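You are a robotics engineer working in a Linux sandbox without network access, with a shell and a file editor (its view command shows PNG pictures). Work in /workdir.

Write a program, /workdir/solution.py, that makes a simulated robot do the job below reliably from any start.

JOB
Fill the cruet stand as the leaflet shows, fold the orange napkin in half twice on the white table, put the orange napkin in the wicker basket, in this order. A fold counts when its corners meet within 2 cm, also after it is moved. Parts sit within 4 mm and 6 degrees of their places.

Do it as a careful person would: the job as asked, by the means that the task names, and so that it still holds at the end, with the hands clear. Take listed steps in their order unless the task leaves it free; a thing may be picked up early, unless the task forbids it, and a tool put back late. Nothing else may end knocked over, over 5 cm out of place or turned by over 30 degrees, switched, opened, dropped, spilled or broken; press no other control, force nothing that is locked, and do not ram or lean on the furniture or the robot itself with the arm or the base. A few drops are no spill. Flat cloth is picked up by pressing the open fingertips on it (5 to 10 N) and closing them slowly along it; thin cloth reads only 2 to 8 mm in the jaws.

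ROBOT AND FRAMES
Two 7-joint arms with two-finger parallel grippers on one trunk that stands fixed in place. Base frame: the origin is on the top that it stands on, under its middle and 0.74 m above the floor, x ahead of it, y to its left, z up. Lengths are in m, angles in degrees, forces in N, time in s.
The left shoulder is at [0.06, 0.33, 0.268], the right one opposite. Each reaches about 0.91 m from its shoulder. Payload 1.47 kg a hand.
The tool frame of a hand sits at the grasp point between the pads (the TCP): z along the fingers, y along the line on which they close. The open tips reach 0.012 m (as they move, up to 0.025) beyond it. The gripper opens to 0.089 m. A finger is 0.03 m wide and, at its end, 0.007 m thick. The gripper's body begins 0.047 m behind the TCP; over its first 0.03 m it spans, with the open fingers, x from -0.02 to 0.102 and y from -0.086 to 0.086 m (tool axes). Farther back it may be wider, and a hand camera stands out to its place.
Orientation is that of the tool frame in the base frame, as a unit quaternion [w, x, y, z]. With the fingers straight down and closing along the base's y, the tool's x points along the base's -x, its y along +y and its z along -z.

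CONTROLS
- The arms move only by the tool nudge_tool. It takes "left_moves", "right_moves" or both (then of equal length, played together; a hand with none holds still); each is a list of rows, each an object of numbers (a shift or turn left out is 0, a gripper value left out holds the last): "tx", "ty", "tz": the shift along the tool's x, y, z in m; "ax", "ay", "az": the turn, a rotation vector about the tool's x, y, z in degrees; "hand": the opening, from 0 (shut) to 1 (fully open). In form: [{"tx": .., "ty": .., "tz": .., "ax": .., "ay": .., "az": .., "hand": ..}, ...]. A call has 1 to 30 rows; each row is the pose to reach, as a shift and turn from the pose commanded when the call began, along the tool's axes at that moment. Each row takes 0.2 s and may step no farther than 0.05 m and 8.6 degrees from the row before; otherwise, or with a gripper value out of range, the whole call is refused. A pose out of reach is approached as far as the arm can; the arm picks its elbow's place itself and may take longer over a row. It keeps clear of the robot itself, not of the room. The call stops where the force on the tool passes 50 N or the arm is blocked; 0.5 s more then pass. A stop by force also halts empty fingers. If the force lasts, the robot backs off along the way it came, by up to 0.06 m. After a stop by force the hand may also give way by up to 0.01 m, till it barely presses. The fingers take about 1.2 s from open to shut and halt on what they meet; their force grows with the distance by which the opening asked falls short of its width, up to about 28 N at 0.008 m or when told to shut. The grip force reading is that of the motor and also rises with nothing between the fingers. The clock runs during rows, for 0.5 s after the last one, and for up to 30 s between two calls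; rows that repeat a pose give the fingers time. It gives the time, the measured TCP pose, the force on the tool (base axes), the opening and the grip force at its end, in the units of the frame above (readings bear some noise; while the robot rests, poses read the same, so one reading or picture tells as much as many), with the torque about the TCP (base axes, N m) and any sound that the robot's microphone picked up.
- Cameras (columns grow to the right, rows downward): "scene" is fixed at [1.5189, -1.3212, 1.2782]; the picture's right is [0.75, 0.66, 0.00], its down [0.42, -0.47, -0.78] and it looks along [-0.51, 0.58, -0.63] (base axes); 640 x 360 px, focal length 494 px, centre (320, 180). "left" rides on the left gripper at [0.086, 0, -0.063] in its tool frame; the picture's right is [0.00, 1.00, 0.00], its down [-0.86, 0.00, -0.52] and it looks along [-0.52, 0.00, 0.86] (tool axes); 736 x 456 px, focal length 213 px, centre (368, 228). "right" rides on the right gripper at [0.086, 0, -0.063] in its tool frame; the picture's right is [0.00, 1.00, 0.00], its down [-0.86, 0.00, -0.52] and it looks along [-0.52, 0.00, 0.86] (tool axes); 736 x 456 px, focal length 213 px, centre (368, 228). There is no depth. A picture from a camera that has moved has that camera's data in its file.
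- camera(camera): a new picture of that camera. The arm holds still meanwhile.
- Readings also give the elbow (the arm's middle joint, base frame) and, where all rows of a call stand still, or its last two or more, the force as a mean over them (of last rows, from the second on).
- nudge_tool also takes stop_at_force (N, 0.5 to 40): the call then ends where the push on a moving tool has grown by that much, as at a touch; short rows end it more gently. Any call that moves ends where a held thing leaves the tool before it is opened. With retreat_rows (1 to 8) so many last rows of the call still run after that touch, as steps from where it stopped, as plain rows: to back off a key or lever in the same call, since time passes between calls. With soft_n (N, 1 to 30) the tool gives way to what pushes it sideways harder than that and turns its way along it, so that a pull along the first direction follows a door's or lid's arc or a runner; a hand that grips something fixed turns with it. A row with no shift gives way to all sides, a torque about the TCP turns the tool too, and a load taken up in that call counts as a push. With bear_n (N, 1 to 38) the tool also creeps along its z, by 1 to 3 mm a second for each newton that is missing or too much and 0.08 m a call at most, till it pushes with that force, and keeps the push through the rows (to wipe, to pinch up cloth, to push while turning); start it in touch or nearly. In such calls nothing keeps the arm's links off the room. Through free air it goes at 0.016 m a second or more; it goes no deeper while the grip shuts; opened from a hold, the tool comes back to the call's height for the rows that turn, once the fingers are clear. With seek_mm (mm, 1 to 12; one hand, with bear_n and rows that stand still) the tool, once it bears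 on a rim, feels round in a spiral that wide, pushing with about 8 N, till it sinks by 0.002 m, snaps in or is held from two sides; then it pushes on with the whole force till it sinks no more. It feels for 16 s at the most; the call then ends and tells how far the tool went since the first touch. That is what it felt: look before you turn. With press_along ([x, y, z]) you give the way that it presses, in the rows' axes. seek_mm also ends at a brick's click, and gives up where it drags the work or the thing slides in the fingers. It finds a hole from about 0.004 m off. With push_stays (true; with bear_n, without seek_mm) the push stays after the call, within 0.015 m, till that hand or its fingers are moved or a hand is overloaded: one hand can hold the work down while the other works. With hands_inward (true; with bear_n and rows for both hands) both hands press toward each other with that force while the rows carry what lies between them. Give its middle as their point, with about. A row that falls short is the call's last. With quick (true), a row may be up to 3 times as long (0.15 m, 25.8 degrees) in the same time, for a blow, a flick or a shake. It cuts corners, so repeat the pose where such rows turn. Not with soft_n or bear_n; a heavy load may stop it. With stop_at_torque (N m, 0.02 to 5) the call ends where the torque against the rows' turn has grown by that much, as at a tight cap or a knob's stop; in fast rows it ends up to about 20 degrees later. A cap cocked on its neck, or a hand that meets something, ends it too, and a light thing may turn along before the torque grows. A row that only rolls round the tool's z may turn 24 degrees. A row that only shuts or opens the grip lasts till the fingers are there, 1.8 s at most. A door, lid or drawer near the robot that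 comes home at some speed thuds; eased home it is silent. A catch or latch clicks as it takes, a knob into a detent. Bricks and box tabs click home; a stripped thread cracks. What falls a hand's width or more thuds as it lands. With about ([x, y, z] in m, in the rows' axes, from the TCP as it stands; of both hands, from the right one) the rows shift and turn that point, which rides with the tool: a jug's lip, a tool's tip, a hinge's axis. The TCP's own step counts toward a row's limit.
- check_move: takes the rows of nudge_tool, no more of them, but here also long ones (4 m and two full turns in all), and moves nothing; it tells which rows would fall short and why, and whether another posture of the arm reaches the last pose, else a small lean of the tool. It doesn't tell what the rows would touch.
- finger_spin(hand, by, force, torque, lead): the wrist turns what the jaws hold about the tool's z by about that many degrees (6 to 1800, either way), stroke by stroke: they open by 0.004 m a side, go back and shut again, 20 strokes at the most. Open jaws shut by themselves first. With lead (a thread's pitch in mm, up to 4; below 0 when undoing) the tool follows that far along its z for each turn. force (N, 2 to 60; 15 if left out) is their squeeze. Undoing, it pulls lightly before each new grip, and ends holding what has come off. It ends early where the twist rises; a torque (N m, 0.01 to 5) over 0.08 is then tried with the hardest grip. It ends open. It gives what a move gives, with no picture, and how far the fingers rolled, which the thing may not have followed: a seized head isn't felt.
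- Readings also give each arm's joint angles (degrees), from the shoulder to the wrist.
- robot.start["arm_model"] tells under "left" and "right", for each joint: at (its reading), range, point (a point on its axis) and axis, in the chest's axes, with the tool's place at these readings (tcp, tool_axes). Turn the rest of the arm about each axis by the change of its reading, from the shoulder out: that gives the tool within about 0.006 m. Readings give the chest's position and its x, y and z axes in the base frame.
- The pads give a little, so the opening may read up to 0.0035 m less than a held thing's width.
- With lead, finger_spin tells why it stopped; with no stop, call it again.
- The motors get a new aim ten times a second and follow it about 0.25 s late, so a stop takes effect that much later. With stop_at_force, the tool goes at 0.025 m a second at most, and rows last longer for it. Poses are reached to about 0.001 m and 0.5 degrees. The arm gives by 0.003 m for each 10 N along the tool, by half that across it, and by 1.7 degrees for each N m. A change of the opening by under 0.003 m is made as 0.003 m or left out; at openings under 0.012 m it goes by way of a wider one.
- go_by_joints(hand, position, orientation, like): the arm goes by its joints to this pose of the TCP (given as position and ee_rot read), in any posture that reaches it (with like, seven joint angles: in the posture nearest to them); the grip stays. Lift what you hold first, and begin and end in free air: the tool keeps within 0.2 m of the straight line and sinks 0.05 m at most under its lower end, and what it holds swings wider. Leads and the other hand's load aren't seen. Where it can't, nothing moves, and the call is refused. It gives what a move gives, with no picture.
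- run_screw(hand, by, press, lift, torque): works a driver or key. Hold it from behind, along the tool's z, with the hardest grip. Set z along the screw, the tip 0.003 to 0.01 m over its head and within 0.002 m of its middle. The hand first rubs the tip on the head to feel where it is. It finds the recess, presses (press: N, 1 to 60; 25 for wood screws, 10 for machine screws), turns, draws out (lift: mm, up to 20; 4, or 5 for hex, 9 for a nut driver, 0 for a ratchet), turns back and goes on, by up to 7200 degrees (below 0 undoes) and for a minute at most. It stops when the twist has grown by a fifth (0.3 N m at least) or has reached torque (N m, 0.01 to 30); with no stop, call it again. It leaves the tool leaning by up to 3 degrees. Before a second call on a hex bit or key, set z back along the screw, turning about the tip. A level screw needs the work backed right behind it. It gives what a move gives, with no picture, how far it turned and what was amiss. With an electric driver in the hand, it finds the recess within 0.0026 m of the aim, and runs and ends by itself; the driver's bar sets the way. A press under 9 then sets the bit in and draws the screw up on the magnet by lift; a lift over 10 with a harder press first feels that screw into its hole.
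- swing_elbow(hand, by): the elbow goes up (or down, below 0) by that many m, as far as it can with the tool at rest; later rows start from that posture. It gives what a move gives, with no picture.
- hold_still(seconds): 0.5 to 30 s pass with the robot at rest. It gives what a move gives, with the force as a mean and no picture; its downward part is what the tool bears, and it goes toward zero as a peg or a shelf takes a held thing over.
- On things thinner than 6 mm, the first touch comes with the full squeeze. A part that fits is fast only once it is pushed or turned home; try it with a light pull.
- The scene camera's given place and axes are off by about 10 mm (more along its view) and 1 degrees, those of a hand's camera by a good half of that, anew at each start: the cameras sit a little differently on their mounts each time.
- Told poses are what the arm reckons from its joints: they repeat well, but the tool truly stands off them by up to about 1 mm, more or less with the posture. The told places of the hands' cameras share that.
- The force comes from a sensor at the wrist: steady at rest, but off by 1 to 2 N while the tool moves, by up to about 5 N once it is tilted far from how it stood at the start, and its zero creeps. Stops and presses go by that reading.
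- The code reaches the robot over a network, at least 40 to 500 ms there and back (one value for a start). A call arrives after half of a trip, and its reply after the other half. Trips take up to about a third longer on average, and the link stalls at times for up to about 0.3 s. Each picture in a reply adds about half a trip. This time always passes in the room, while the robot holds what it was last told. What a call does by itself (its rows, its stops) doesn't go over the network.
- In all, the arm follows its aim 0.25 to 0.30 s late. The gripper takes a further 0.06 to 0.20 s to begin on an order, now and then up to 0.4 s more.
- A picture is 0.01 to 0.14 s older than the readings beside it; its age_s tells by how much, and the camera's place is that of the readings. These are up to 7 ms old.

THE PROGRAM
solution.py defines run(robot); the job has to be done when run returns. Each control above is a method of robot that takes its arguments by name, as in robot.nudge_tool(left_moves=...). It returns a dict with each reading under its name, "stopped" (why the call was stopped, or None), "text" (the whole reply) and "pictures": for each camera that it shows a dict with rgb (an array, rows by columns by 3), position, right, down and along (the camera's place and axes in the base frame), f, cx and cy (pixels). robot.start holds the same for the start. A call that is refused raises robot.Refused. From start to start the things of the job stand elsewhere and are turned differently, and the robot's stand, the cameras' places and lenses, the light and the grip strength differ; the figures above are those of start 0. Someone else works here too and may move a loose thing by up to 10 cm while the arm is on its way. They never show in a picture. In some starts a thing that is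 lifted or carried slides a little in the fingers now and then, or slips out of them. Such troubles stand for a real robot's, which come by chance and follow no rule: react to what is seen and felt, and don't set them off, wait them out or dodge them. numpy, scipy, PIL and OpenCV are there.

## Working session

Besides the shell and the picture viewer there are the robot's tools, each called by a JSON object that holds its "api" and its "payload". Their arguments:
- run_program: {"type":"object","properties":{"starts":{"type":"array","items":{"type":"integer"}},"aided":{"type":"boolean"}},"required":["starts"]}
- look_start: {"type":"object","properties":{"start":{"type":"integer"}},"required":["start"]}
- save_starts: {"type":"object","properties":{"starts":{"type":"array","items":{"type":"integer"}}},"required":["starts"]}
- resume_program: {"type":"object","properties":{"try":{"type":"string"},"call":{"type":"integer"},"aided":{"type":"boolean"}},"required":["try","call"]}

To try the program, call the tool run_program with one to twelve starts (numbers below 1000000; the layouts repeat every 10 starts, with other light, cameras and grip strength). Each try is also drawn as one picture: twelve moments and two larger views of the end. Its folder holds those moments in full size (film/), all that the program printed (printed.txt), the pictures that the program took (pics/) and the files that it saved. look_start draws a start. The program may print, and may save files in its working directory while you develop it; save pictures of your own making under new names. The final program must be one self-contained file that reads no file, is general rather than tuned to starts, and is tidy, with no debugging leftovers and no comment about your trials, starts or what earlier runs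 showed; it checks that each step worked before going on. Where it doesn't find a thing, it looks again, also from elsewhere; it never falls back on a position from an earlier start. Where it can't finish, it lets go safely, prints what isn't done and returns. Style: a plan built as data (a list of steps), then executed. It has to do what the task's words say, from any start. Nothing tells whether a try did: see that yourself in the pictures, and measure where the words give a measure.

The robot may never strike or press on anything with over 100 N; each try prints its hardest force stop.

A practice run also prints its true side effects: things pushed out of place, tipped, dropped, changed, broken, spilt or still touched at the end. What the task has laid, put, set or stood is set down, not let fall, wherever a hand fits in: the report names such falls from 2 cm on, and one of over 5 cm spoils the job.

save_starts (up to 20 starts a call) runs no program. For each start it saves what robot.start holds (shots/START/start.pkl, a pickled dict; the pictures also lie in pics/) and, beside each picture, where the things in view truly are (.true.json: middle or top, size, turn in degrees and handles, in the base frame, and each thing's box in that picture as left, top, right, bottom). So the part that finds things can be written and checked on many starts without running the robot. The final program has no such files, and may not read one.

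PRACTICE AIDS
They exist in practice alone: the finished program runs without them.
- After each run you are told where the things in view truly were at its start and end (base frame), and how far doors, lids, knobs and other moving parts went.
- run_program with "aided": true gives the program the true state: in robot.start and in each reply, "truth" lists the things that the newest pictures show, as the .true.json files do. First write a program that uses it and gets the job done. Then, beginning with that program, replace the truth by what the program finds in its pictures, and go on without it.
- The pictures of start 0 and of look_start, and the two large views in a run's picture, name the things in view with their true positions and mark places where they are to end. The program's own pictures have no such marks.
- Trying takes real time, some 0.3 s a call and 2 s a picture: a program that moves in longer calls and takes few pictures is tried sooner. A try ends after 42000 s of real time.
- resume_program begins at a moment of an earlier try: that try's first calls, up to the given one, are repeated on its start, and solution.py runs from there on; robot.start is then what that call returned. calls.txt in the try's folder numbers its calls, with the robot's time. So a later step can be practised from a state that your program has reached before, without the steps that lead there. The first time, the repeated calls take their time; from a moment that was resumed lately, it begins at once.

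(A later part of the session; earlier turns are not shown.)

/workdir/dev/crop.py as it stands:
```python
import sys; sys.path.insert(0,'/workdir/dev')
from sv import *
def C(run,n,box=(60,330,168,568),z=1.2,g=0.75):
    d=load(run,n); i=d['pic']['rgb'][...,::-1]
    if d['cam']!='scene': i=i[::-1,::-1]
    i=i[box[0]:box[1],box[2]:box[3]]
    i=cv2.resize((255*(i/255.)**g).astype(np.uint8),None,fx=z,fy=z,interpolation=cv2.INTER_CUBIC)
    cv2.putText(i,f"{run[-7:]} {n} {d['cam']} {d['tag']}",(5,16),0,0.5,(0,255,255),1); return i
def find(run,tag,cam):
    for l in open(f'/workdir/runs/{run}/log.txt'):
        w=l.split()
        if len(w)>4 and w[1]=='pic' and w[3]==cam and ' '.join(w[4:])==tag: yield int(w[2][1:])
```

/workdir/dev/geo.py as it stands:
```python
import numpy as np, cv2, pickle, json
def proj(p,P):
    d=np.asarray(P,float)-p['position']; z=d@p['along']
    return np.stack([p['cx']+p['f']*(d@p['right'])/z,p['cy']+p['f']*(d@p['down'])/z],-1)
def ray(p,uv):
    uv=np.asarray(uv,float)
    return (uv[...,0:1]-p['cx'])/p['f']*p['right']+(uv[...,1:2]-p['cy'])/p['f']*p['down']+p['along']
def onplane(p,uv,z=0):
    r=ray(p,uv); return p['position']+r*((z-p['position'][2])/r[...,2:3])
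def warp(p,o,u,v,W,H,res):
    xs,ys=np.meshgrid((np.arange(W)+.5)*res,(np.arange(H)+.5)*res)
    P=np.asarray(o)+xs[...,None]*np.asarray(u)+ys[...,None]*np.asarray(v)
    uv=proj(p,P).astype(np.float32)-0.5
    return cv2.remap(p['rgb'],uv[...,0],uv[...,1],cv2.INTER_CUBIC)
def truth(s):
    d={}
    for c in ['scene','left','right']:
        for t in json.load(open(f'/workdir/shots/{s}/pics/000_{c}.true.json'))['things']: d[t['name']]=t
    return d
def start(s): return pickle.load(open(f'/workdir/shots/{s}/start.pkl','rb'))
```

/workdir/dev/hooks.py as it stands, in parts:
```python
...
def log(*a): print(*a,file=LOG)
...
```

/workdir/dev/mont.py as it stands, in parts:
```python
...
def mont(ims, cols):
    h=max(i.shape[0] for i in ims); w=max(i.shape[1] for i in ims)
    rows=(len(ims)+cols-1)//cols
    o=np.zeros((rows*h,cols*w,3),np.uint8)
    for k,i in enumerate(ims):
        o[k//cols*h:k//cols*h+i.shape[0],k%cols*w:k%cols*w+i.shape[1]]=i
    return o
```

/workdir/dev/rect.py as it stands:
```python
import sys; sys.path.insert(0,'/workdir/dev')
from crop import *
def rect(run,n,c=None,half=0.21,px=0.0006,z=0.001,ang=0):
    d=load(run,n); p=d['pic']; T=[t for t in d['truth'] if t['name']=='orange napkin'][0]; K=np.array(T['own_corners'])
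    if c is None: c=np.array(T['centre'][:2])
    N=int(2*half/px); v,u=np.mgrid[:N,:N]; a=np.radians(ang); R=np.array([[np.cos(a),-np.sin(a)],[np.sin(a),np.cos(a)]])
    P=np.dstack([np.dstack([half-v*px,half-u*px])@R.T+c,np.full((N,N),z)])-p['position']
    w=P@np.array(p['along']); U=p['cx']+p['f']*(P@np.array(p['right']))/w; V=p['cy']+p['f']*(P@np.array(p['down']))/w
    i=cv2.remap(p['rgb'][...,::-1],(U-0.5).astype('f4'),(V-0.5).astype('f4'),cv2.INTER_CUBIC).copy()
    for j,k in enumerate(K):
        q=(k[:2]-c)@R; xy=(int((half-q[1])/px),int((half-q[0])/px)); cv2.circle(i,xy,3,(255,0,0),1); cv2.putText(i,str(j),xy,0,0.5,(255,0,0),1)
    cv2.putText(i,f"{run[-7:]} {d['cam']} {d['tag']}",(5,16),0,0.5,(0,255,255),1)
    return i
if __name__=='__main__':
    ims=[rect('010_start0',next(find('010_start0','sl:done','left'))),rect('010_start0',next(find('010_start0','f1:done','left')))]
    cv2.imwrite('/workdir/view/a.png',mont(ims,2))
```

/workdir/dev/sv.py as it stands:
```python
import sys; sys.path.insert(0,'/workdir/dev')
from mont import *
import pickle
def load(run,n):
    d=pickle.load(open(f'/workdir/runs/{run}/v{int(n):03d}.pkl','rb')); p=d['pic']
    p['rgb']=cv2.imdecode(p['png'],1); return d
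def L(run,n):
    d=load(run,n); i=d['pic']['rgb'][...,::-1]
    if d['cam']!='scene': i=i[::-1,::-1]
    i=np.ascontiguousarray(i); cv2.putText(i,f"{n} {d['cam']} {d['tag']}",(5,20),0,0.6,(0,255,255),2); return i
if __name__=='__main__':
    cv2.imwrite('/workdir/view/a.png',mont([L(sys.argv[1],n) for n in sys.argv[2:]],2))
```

View /workdir/view/a.png

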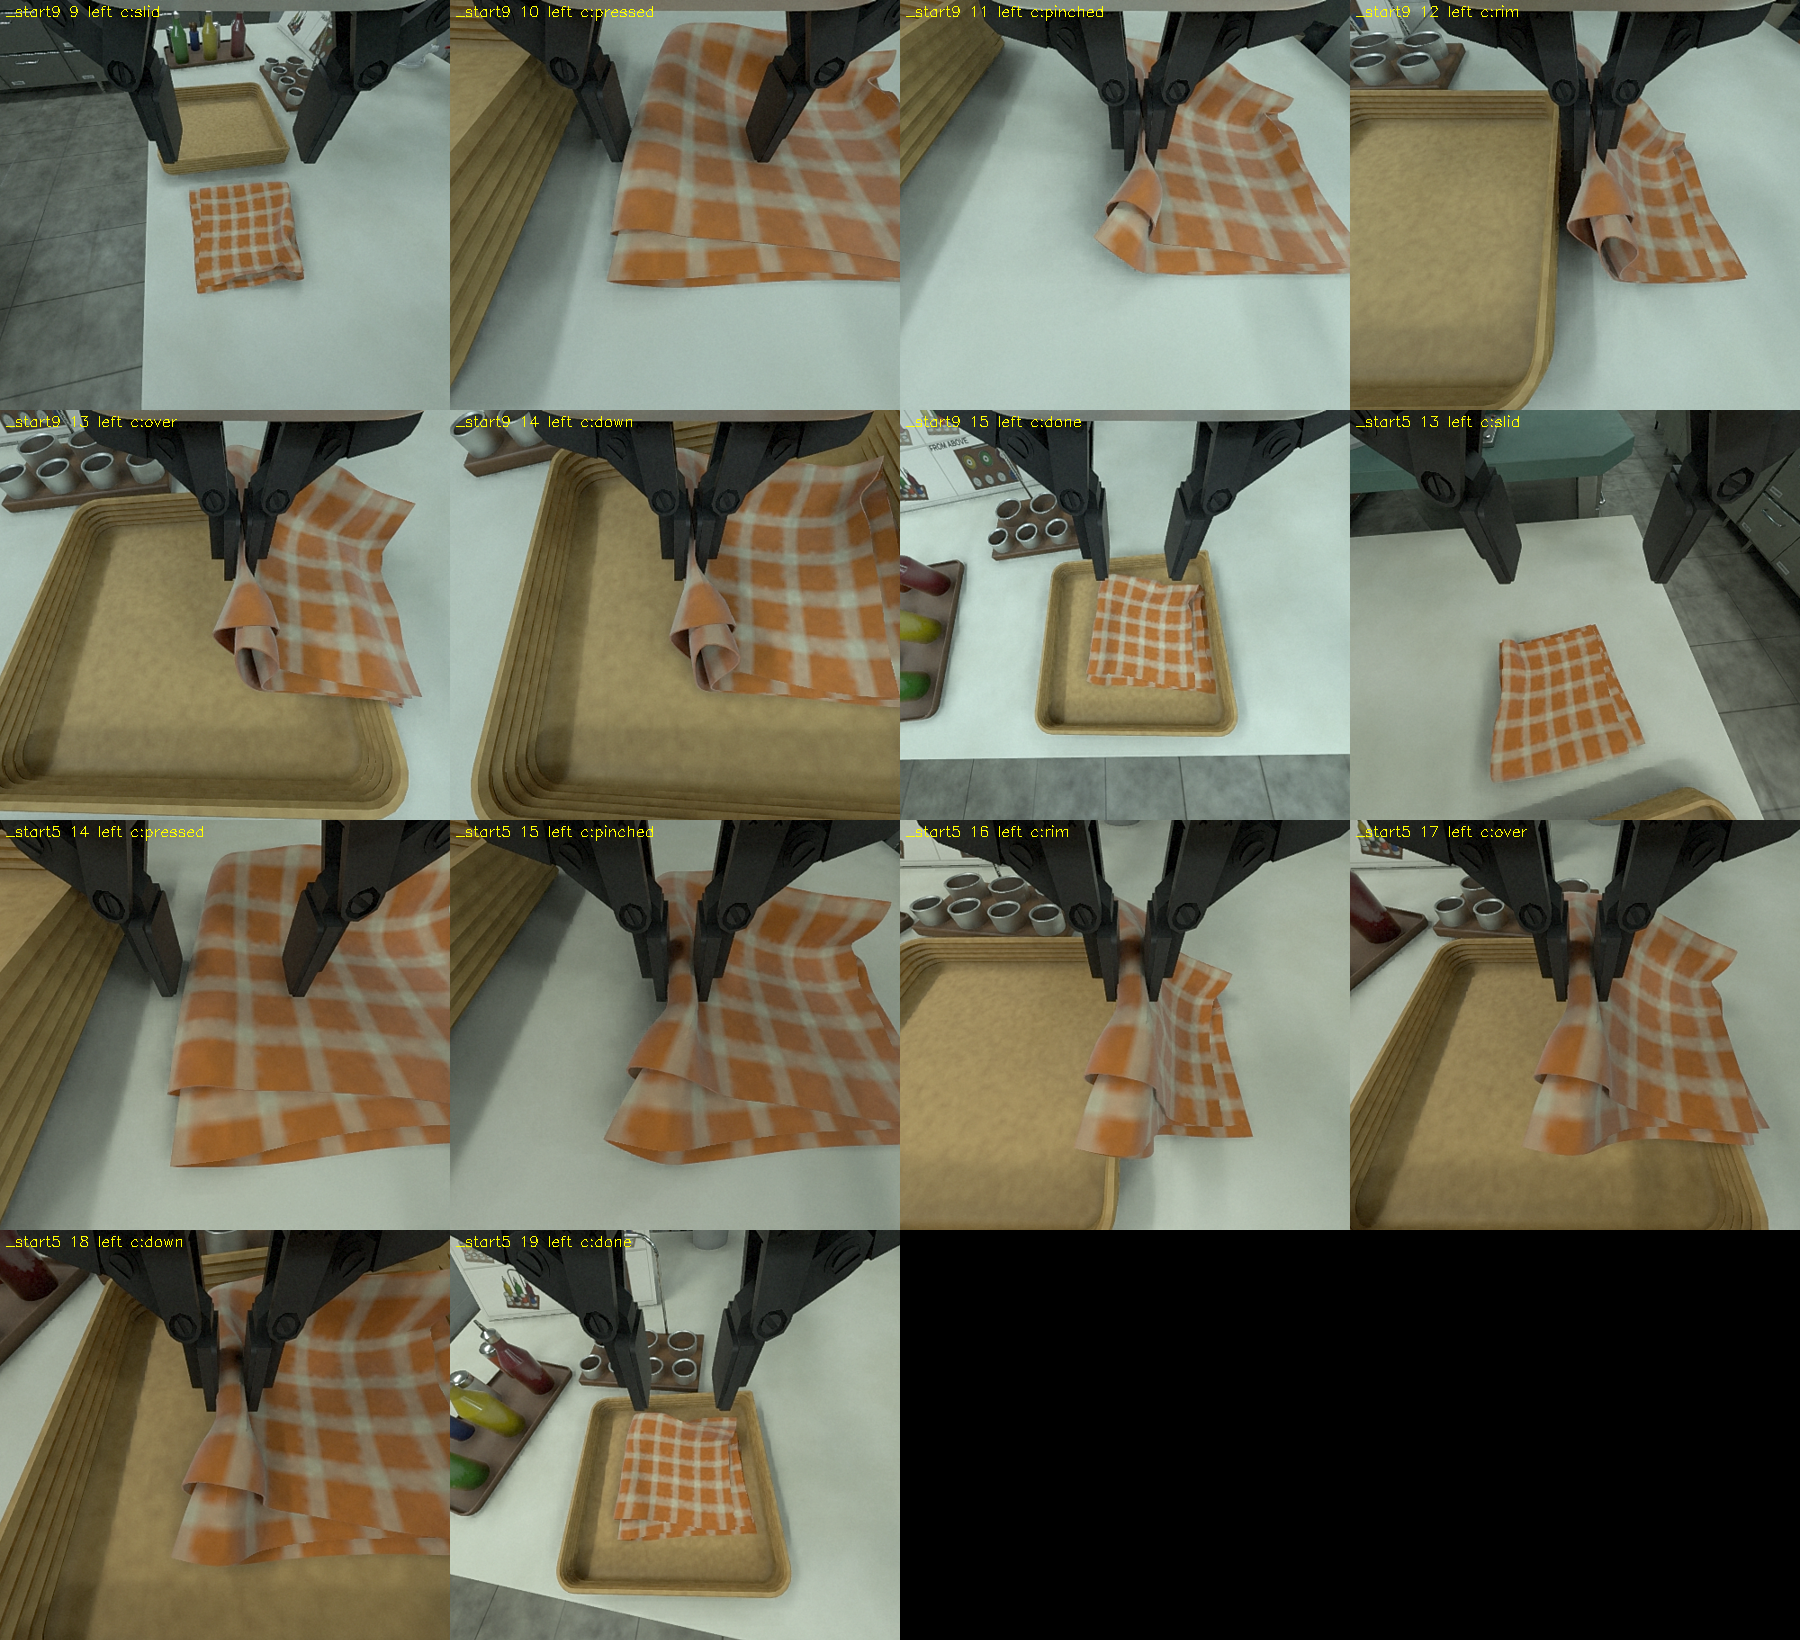

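```bash
cd /workdir && for s in 2 12 22 10 9 28; do echo $s; sed -n '/## f1:start/,/## f1:pinched/p;/## f1:pinched/q' runs/023_start$s/log.txt | grep -v '^##\|pic\|own' | tail -5 | sed -E 's/L[0-9]+ \[[^]]*\] F\[[^]]*\] o[0-9.]+ g[0-9.]+ J\[[^]]*\]//; s/nudge_//; s/.bear_n.: //; s/.push_stays.: True//' | cut -c1-200 | tail -4; done; python - <<'E'
import sys; sys.path.insert(0,'/workdir/dev')
from crop import *
ims=[]
for s in (2,12,22,10,9,28):
    r=f'023_start{s}'; n=next(find(r,'f1:pinched','right')); ims.append(C(r,n,(60,456,150,586),1.4))
cv2.imwrite('/workdir/view/a.png',mont(ims,3))
E
```

```text
2
18 42.1  {7, }  R4 [0.384, -0.0405, 0.0165] F[-0.8, 0.4, 6.7] o0.0809 g1.7 J[23.0, 17.5, 17.6, 136.5, -11.2, 26.9, -30.2]  
level [0.05, 0.03] [0.12, 0.01] [-0.0085, -0.0082]
19 53.1  {7}  R19 [0.3852, -0.0403, 0.026] F[0.1, 0.2, 6.9] o0.0024 g6.3 J[22.3, 16.1, 18.4, 136.3, -9.9, 28.5, -31.4]  
20 55.1    R6 [0.3837, -0.042, 0.0286] F[-0.5, 1.7, 1.2] o0.0024 g5.9 J[22.0, 15.6, 18.7, 136.4, -9.4, 29.3, -31.8]  
12
17 38.7  {7, }  R4 [0.3817, -0.0408, 0.0161] F[-1.3, -1.5, 6.8] o0.0808 g2.4 J[44.1, 16.4, -2.0, 137.0, 1.4, 26.4, -38.5]  
level [0.26, 0.18] [0.17, -0.19] [-0.0089, -0.0087]
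18 57.9  {7}  R26 [0.3825, -0.0401, 0.0257] F[0.7, 0.5, 6.8] o0.0027 g3.9 J[43.6, 14.8, -1.6, 137.3, 1.3, 27.1, -38.6]  
19 59.9    R6 [0.3804, -0.0414, 0.0277] F[-0.3, 1.5, 0.7] o0.0025 g3.3 J[43.6, 14.3, -1.6, 137.5, 1.4, 27.8, -38.6]  
22
18 37.0  {7, }  R4 [0.3846, -0.0326, 0.0162] F[-1.2, -0.8, 7.0] o0.0807 g2.3 J[20.5, 18.8, 20.8, 135.0, -13.9, 28.0, -27.0]  
level [0.31, 0.02] [0.01, -0.01] [-0.0088, -0.0083]
19 51.3  {7}  R26 [0.3845, -0.032, 0.0259] F[0.3, -0.2, 5.9] o0.0023 g9.6 J[20.0, 17.2, 21.5, 135.2, -13.1, 29.0, -27.7]  
20 53.1    R6 [0.3827, -0.0334, 0.0283] F[0.1, 0.5, 0.0] o0.0023 g9.4 J[19.8, 16.6, 21.9, 135.4, -12.5, 29.6, -28.1]  
10
17 42.0  {7, }  R4 [0.3833, 0.059, 0.0167] F[0.1, -0.3, 7.6] o0.0785 g3.0 J[19.0, 30.8, 31.7, 119.5, -26.9, 36.5, -11.6]  
level [0.32, 0.22] [0.17, -0.16] [-0.0083, -0.0086]
18 54.0  {7}  R26 [0.3836, 0.0594, 0.0253] F[1.0, 1.0, 5.8] o0.0025 g5.8 J[18.4, 29.6, 32.4, 119.7, -25.9, 37.0, -12.5]  
19 56.0    R6 [0.3826, 0.0578, 0.027] F[0.5, 1.6, 0.3] o0.0025 g5.3 J[18.1, 29.3, 32.7, 119.8, -25.4, 37.6, -12.9]  
9
19 39.6  {7, }  R4 [0.3915, -0.0386, 0.0164] F[-0.9, -1.1, 6.9] o0.0808 g3.0 J[7.4, 21.0, 32.1, 134.3, -22.9, 29.4, -23.9]  
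level [0.19, -0.09] [0.09, -0.2] [-0.0086, -0.0085]
20 59.6  {7}  R26 [0.3928, -0.0383, 0.0262] F[-0.5, 1.1, 6.1] o0.0032 g3.8 J[6.4, 19.7, 33.4, 134.1, -20.8, 30.8, -25.8]  
21 61.4    R6 [0.3907, -0.0397, 0.0284] F[0.0, 0.3, -0.1] o0.0032 g2.9 J[6.0, 19.1, 33.8, 134.4, -20.2, 31.3, -26.2]  
28
18 43.9  {7, }  R4 [0.3852, -0.0312, 0.0174] F[-1.2, -1.0, 6.9] o0.0809 g2.7 J[5.5, 21.8, 35.2, 134.0, -25.4, 30.2, -19.8]  
level [0.25, -0.24] [0.25, -0.34] [-0.0076, -0.0086]
19 58.6  {7}  R26 [0.3859, -0.0314, 0.0269] F[-0.3, 0.4, 5.6] o0.0029 g27.6 J[4.9, 20.2, 36.2, 134.0, -23.9, 31.4, -20.7]  
20 60.6    R6 [0.3836, -0.0322, 0.0292] F[0.0, 0.4, -0.1] o0.0029 g28.5 J[4.6, 19.6, 36.7, 134.3, -23.1, 31.9, -21.1]  
```

View /workdir/view/a.png

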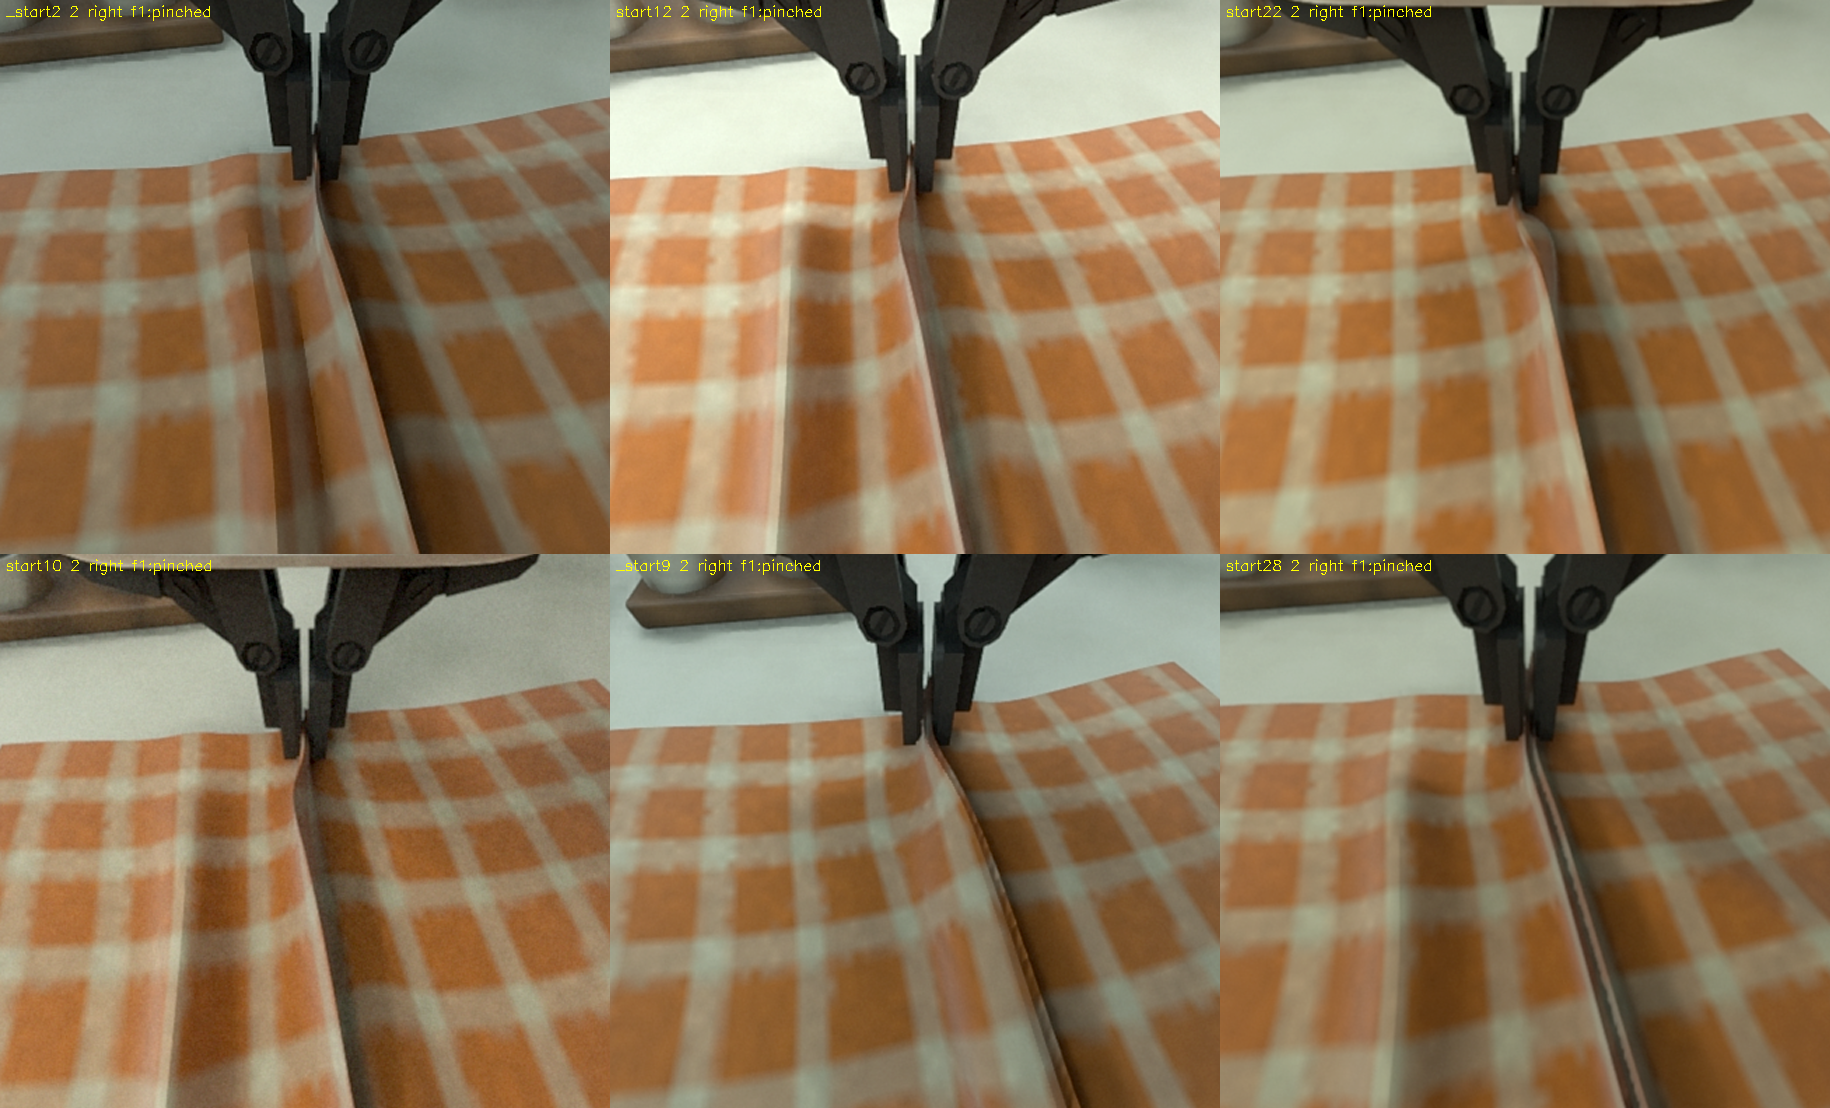

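```bash
cd /workdir && python - <<'E'
import glob,re,ast,numpy as np
for d in sorted(glob.glob('runs/023_start*')):
    L=open(d+'/log.txt').read()
    C=np.array(ast.literal_eval(re.search(r'sl:done own (\[\[.*?\]\]) out',L).group(1)))
    c=C.mean(0); ix=[int(np.argmax((C-c)[:,:2]@np.array(v))) for v in [(-1,-1),(-1,1),(1,-1),(1,1)]]
    print(d[5:],np.round((C[ix]-[0.385,c[1],0])*1000).astype(int).tolist())
E
python - <<'E'
import sys; sys.path.insert(0,'/workdir/dev')
from rect import *
ims=[rect(r,next(find(r,'sl:done','left')),half=0.2,px=0.00055) for r in ('023_start2','023_start4')]
cv2.imwrite('/workdir/view/a.png',mont(ims,2))
E
```

```text
023_start1 [[-172, -168, 1], [-168, 176, 1], [170, -175, 1], [169, 167, 1]]
023_start10 [[-174, -168, 1], [-168, 176, 1], [168, -176, 1], [168, 167, 1]]
023_start12 [[-176, -166, 1], [-169, 177, 1], [166, -177, 1], [168, 166, 1]]
023_start2 [[-173, -168, 1], [-170, 175, 1], [169, -174, 1], [166, 168, 1]]
023_start22 [[-173, -167, 1], [-168, 176, 1], [169, -175, 1], [169, 167, 1]]
023_start28 [[-172, -168, 1], [-167, 176, 1], [170, -175, 1], [169, 167, 1]]
023_start3 [[-172, -169, 1], [-168, 175, 1], [170, -174, 1], [166, 168, 1]]
023_start4 [[-174, -164, 1], [-161, 180, 1], [167, -180, 1], [174, 163, 1]]
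023_start5 [[-173, -167, 1], [-168, 176, 1], [169, -175, 1], [169, 167, 1]]
023_start7 [[-165, -175, 1], [-173, 168, 1], [178, -168, 1], [161, 174, 1]]
023_start8 [[-158, -188, 1], [-177, 156, 1], [176, -134, 1], [160, 166, 1]]
023_start9 [[-164, -174, 1], [-172, 169, 1], [178, -168, 1], [163, 173, 1]]
```

View /workdir/view/a.png

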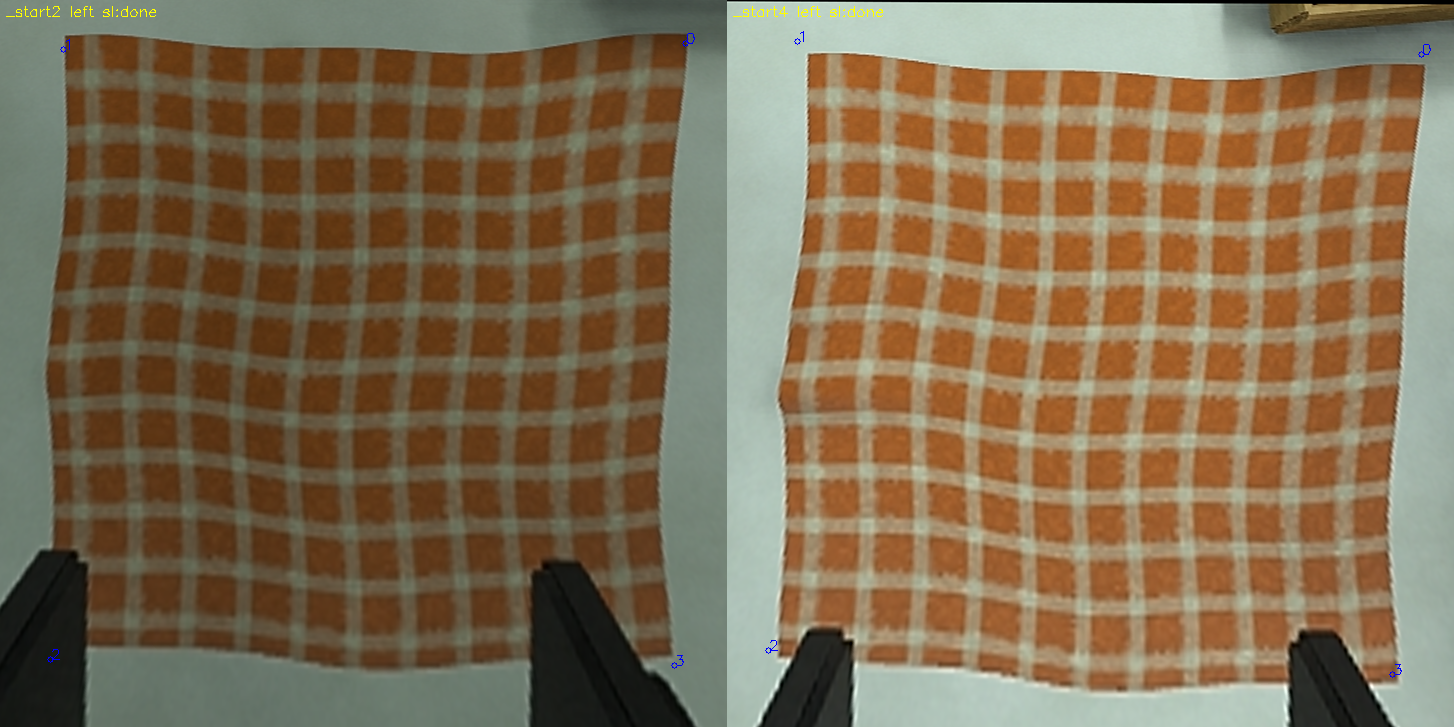

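```bash
cd /workdir && cat > dev/warpfield.py <<'E'
import sys,glob; sys.path.insert(0,'/workdir/dev')
from crop import *
from geo import *
from scipy import ndimage,signal
for r in sorted(glob.glob('/workdir/runs/02[13]_start*')):
    r=r.split('/')[-1]; d=load(r,next(find(r,'sl:done','left'))); p=d['pic']; K=np.array([t for t in d['truth'] if t['name']=='orange napkin'][0]['own_corners'])[:,:2]
    c=K.mean(0); px=0.0005; N=840; I=warp(p,np.r_[c-0.21,0.001],[1,0,0],[0,1,0],N,N,px).astype(float)
    ch=(I[...,0]-I[...,2])/(I.sum(2)+1); tab=np.median(ch[:20,300:500]); dark=I.sum(2)<150
    m=cv2.morphologyEx(((ch>tab+0.1)&~dark).astype('u1'),cv2.MORPH_CLOSE,np.ones((25,25))); n,lab=cv2.connectedComponents(m); m=lab==lab[420,420]
    P=np.argwhere(m)[:,::-1]+.5; Q=np.array([P[np.argmax(P@np.sign(k-c))] for k in K]); err=Q*px+c-0.21-K
    if np.abs(err-err.mean(0)).max()>0.006: continue
    H=cv2.getPerspectiveTransform(((K-c+0.21)/px).astype('f4'),Q.astype('f4')); out=[]
    for a,b,o in ((3,0,0.008),(3,0,0.02),(3,0,0.034),(2,1,-0.008),(2,1,-0.02),(2,1,-0.034)):
        e=(K[b]-K[a])/np.linalg.norm(K[b]-K[a]); s=np.arange(-0.19,0.19,px); W=(K[a]+K[b])/2+s[:,None]*e+np.array([-e[1],e[0]])*o
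        uv=cv2.perspectiveTransform(((W-c+0.21)/px)[None].astype('f4'),H)[0]-.5; v=ndimage.map_coordinates(ndimage.gaussian_filter(ch,2),[uv[:,1],uv[:,0]],order=1)
        pk=signal.find_peaks(-v,distance=40,prominence=0.02)[0]; pk=pk[np.abs(s[pk])<0.168]
        if len(pk)==11: out.append((b,o,np.round(s[pk]*1000,0).astype(int).tolist()))
    print(r); [print('   ',*o) for o in out]
E
python dev/warpfield.py | head -50
```

```text
021_start1
    0 0.008 [-156, -126, -95, -64, -32, -1, 30, 61, 90, 119, 148]
    0 0.02 [-160, -128, -96, -64, -34, -2, 28, 59, 90, 119, 149]
    0 0.034 [-163, -129, -97, -66, -36, -4, 26, 57, 89, 116, 147]
    1 -0.008 [-152, -123, -93, -62, -33, -2, 27, 56, 86, 116, 146]
    1 -0.02 [-154, -122, -92, -62, -31, -2, 28, 58, 89, 117, 146]
    1 -0.034 [-153, -122, -91, -60, -31, -1, 28, 59, 89, 116, 146]
021_start4
    0 0.008 [-157, -127, -97, -66, -34, -3, 28, 58, 89, 118, 148]
    0 0.02 [-159, -129, -97, -66, -35, -5, 26, 57, 88, 118, 148]
    0 0.034 [-153, -130, -99, -69, -38, -6, 24, 54, 86, 115, 145]
    1 -0.034 [-161, -127, -98, -66, -36, -6, 24, 55, 85, 114, 144]
021_start5
    0 0.008 [-157, -124, -93, -63, -33, 0, 31, 61, 91, 119, 148]
    0 0.02 [-159, -128, -95, -64, -33, -3, 29, 59, 90, 120, 148]
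    0 0.034 [-159, -128, -97, -66, -35, -4, 27, 56, 88, 116, 145]
    1 -0.008 [-153, -122, -92, -62, -32, -2, 27, 56, 86, 116, 146]
    1 -0.02 [-154, -122, -92, -61, -31, -2, 28, 58, 89, 116, 144]
    1 -0.034 [-153, -121, -90, -60, -30, -1, 28, 58, 88, 116, 145]
021_start9
    0 0.008 [-157, -126, -94, -64, -33, -3, 28, 59, 89, 119, 148]
    0 0.02 [-159, -129, -97, -65, -35, -4, 27, 57, 89, 119, 149]
    0 0.034 [-160, -129, -99, -68, -37, -6, 25, 56, 87, 116, 145]
    1 -0.008 [-154, -124, -95, -65, -35, -6, 23, 54, 84, 115, 146]
    1 -0.02 [-156, -125, -95, -65, -35, -5, 26, 56, 86, 115, 145]
    1 -0.034 [-155, -124, -94, -64, -33, -3, 26, 57, 86, 115, 145]
023_start1
    0 0.008 [-157, -126, -93, -66, -33, -1, 30, 60, 90, 120, 149]
    0 0.02 [-159, -128, -96, -64, -33, -3, 29, 59, 89, 119, 148]
    0 0.034 [-160, -128, -96, -66, -35, -4, 27, 56, 89, 116, 146]
    1 -0.008 [-153, -122, -92, -62, -32, -1, 28, 56, 87, 117, 146]
    1 -0.02 [-153, -122, -92, -61, -30, 0, 29, 59, 89, 119, 146]
    1 -0.034 [-152, -122, -91, -60, -30, 0, 29, 60, 89, 117, 146]
023_start22
    0 0.02 [-160, -129, -98, -67, -36, -5, 26, 57, 88, 118, 148]
    0 0.034 [-161, -130, -100, -68, -38, -7, 24, 54, 87, 115, 145]
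    1 -0.008 [-153, -123, -93, -64, -34, -5, 25, 54, 85, 116, 145]
    1 -0.02 [-154, -123, -93, -64, -34, -4, 26, 56, 87, 116, 145]
    1 -0.034 [-153, -123, -93, -63, -32, -3, 27, 56, 87, 115, 145]
023_start4
    0 0.008 [-157, -126, -94, -65, -35, -3, 28, 58, 88, 118, 147]
    1 -0.008 [-153, -123, -94, -64, -34, -8, 22, 53, 84, 114, 144]
023_start5
    0 0.034 [-151, -129, -97, -65, -35, -3, 27, 57, 89, 117, 146]
    1 -0.008 [-154, -122, -92, -62, -31, -1, 28, 57, 86, 117, 146]
    1 -0.02 [-154, -123, -92, -61, -31, 0, 30, 59, 90, 118, 146]
    1 -0.034 [-154, -122, -91, -60, -30, 1, 29, 60, 89, 117, 146]
023_start7
    1 -0.034 [-166, -133, -101, -69, -39, -10, 22, 53, 84, 114, 143]
023_start9
```

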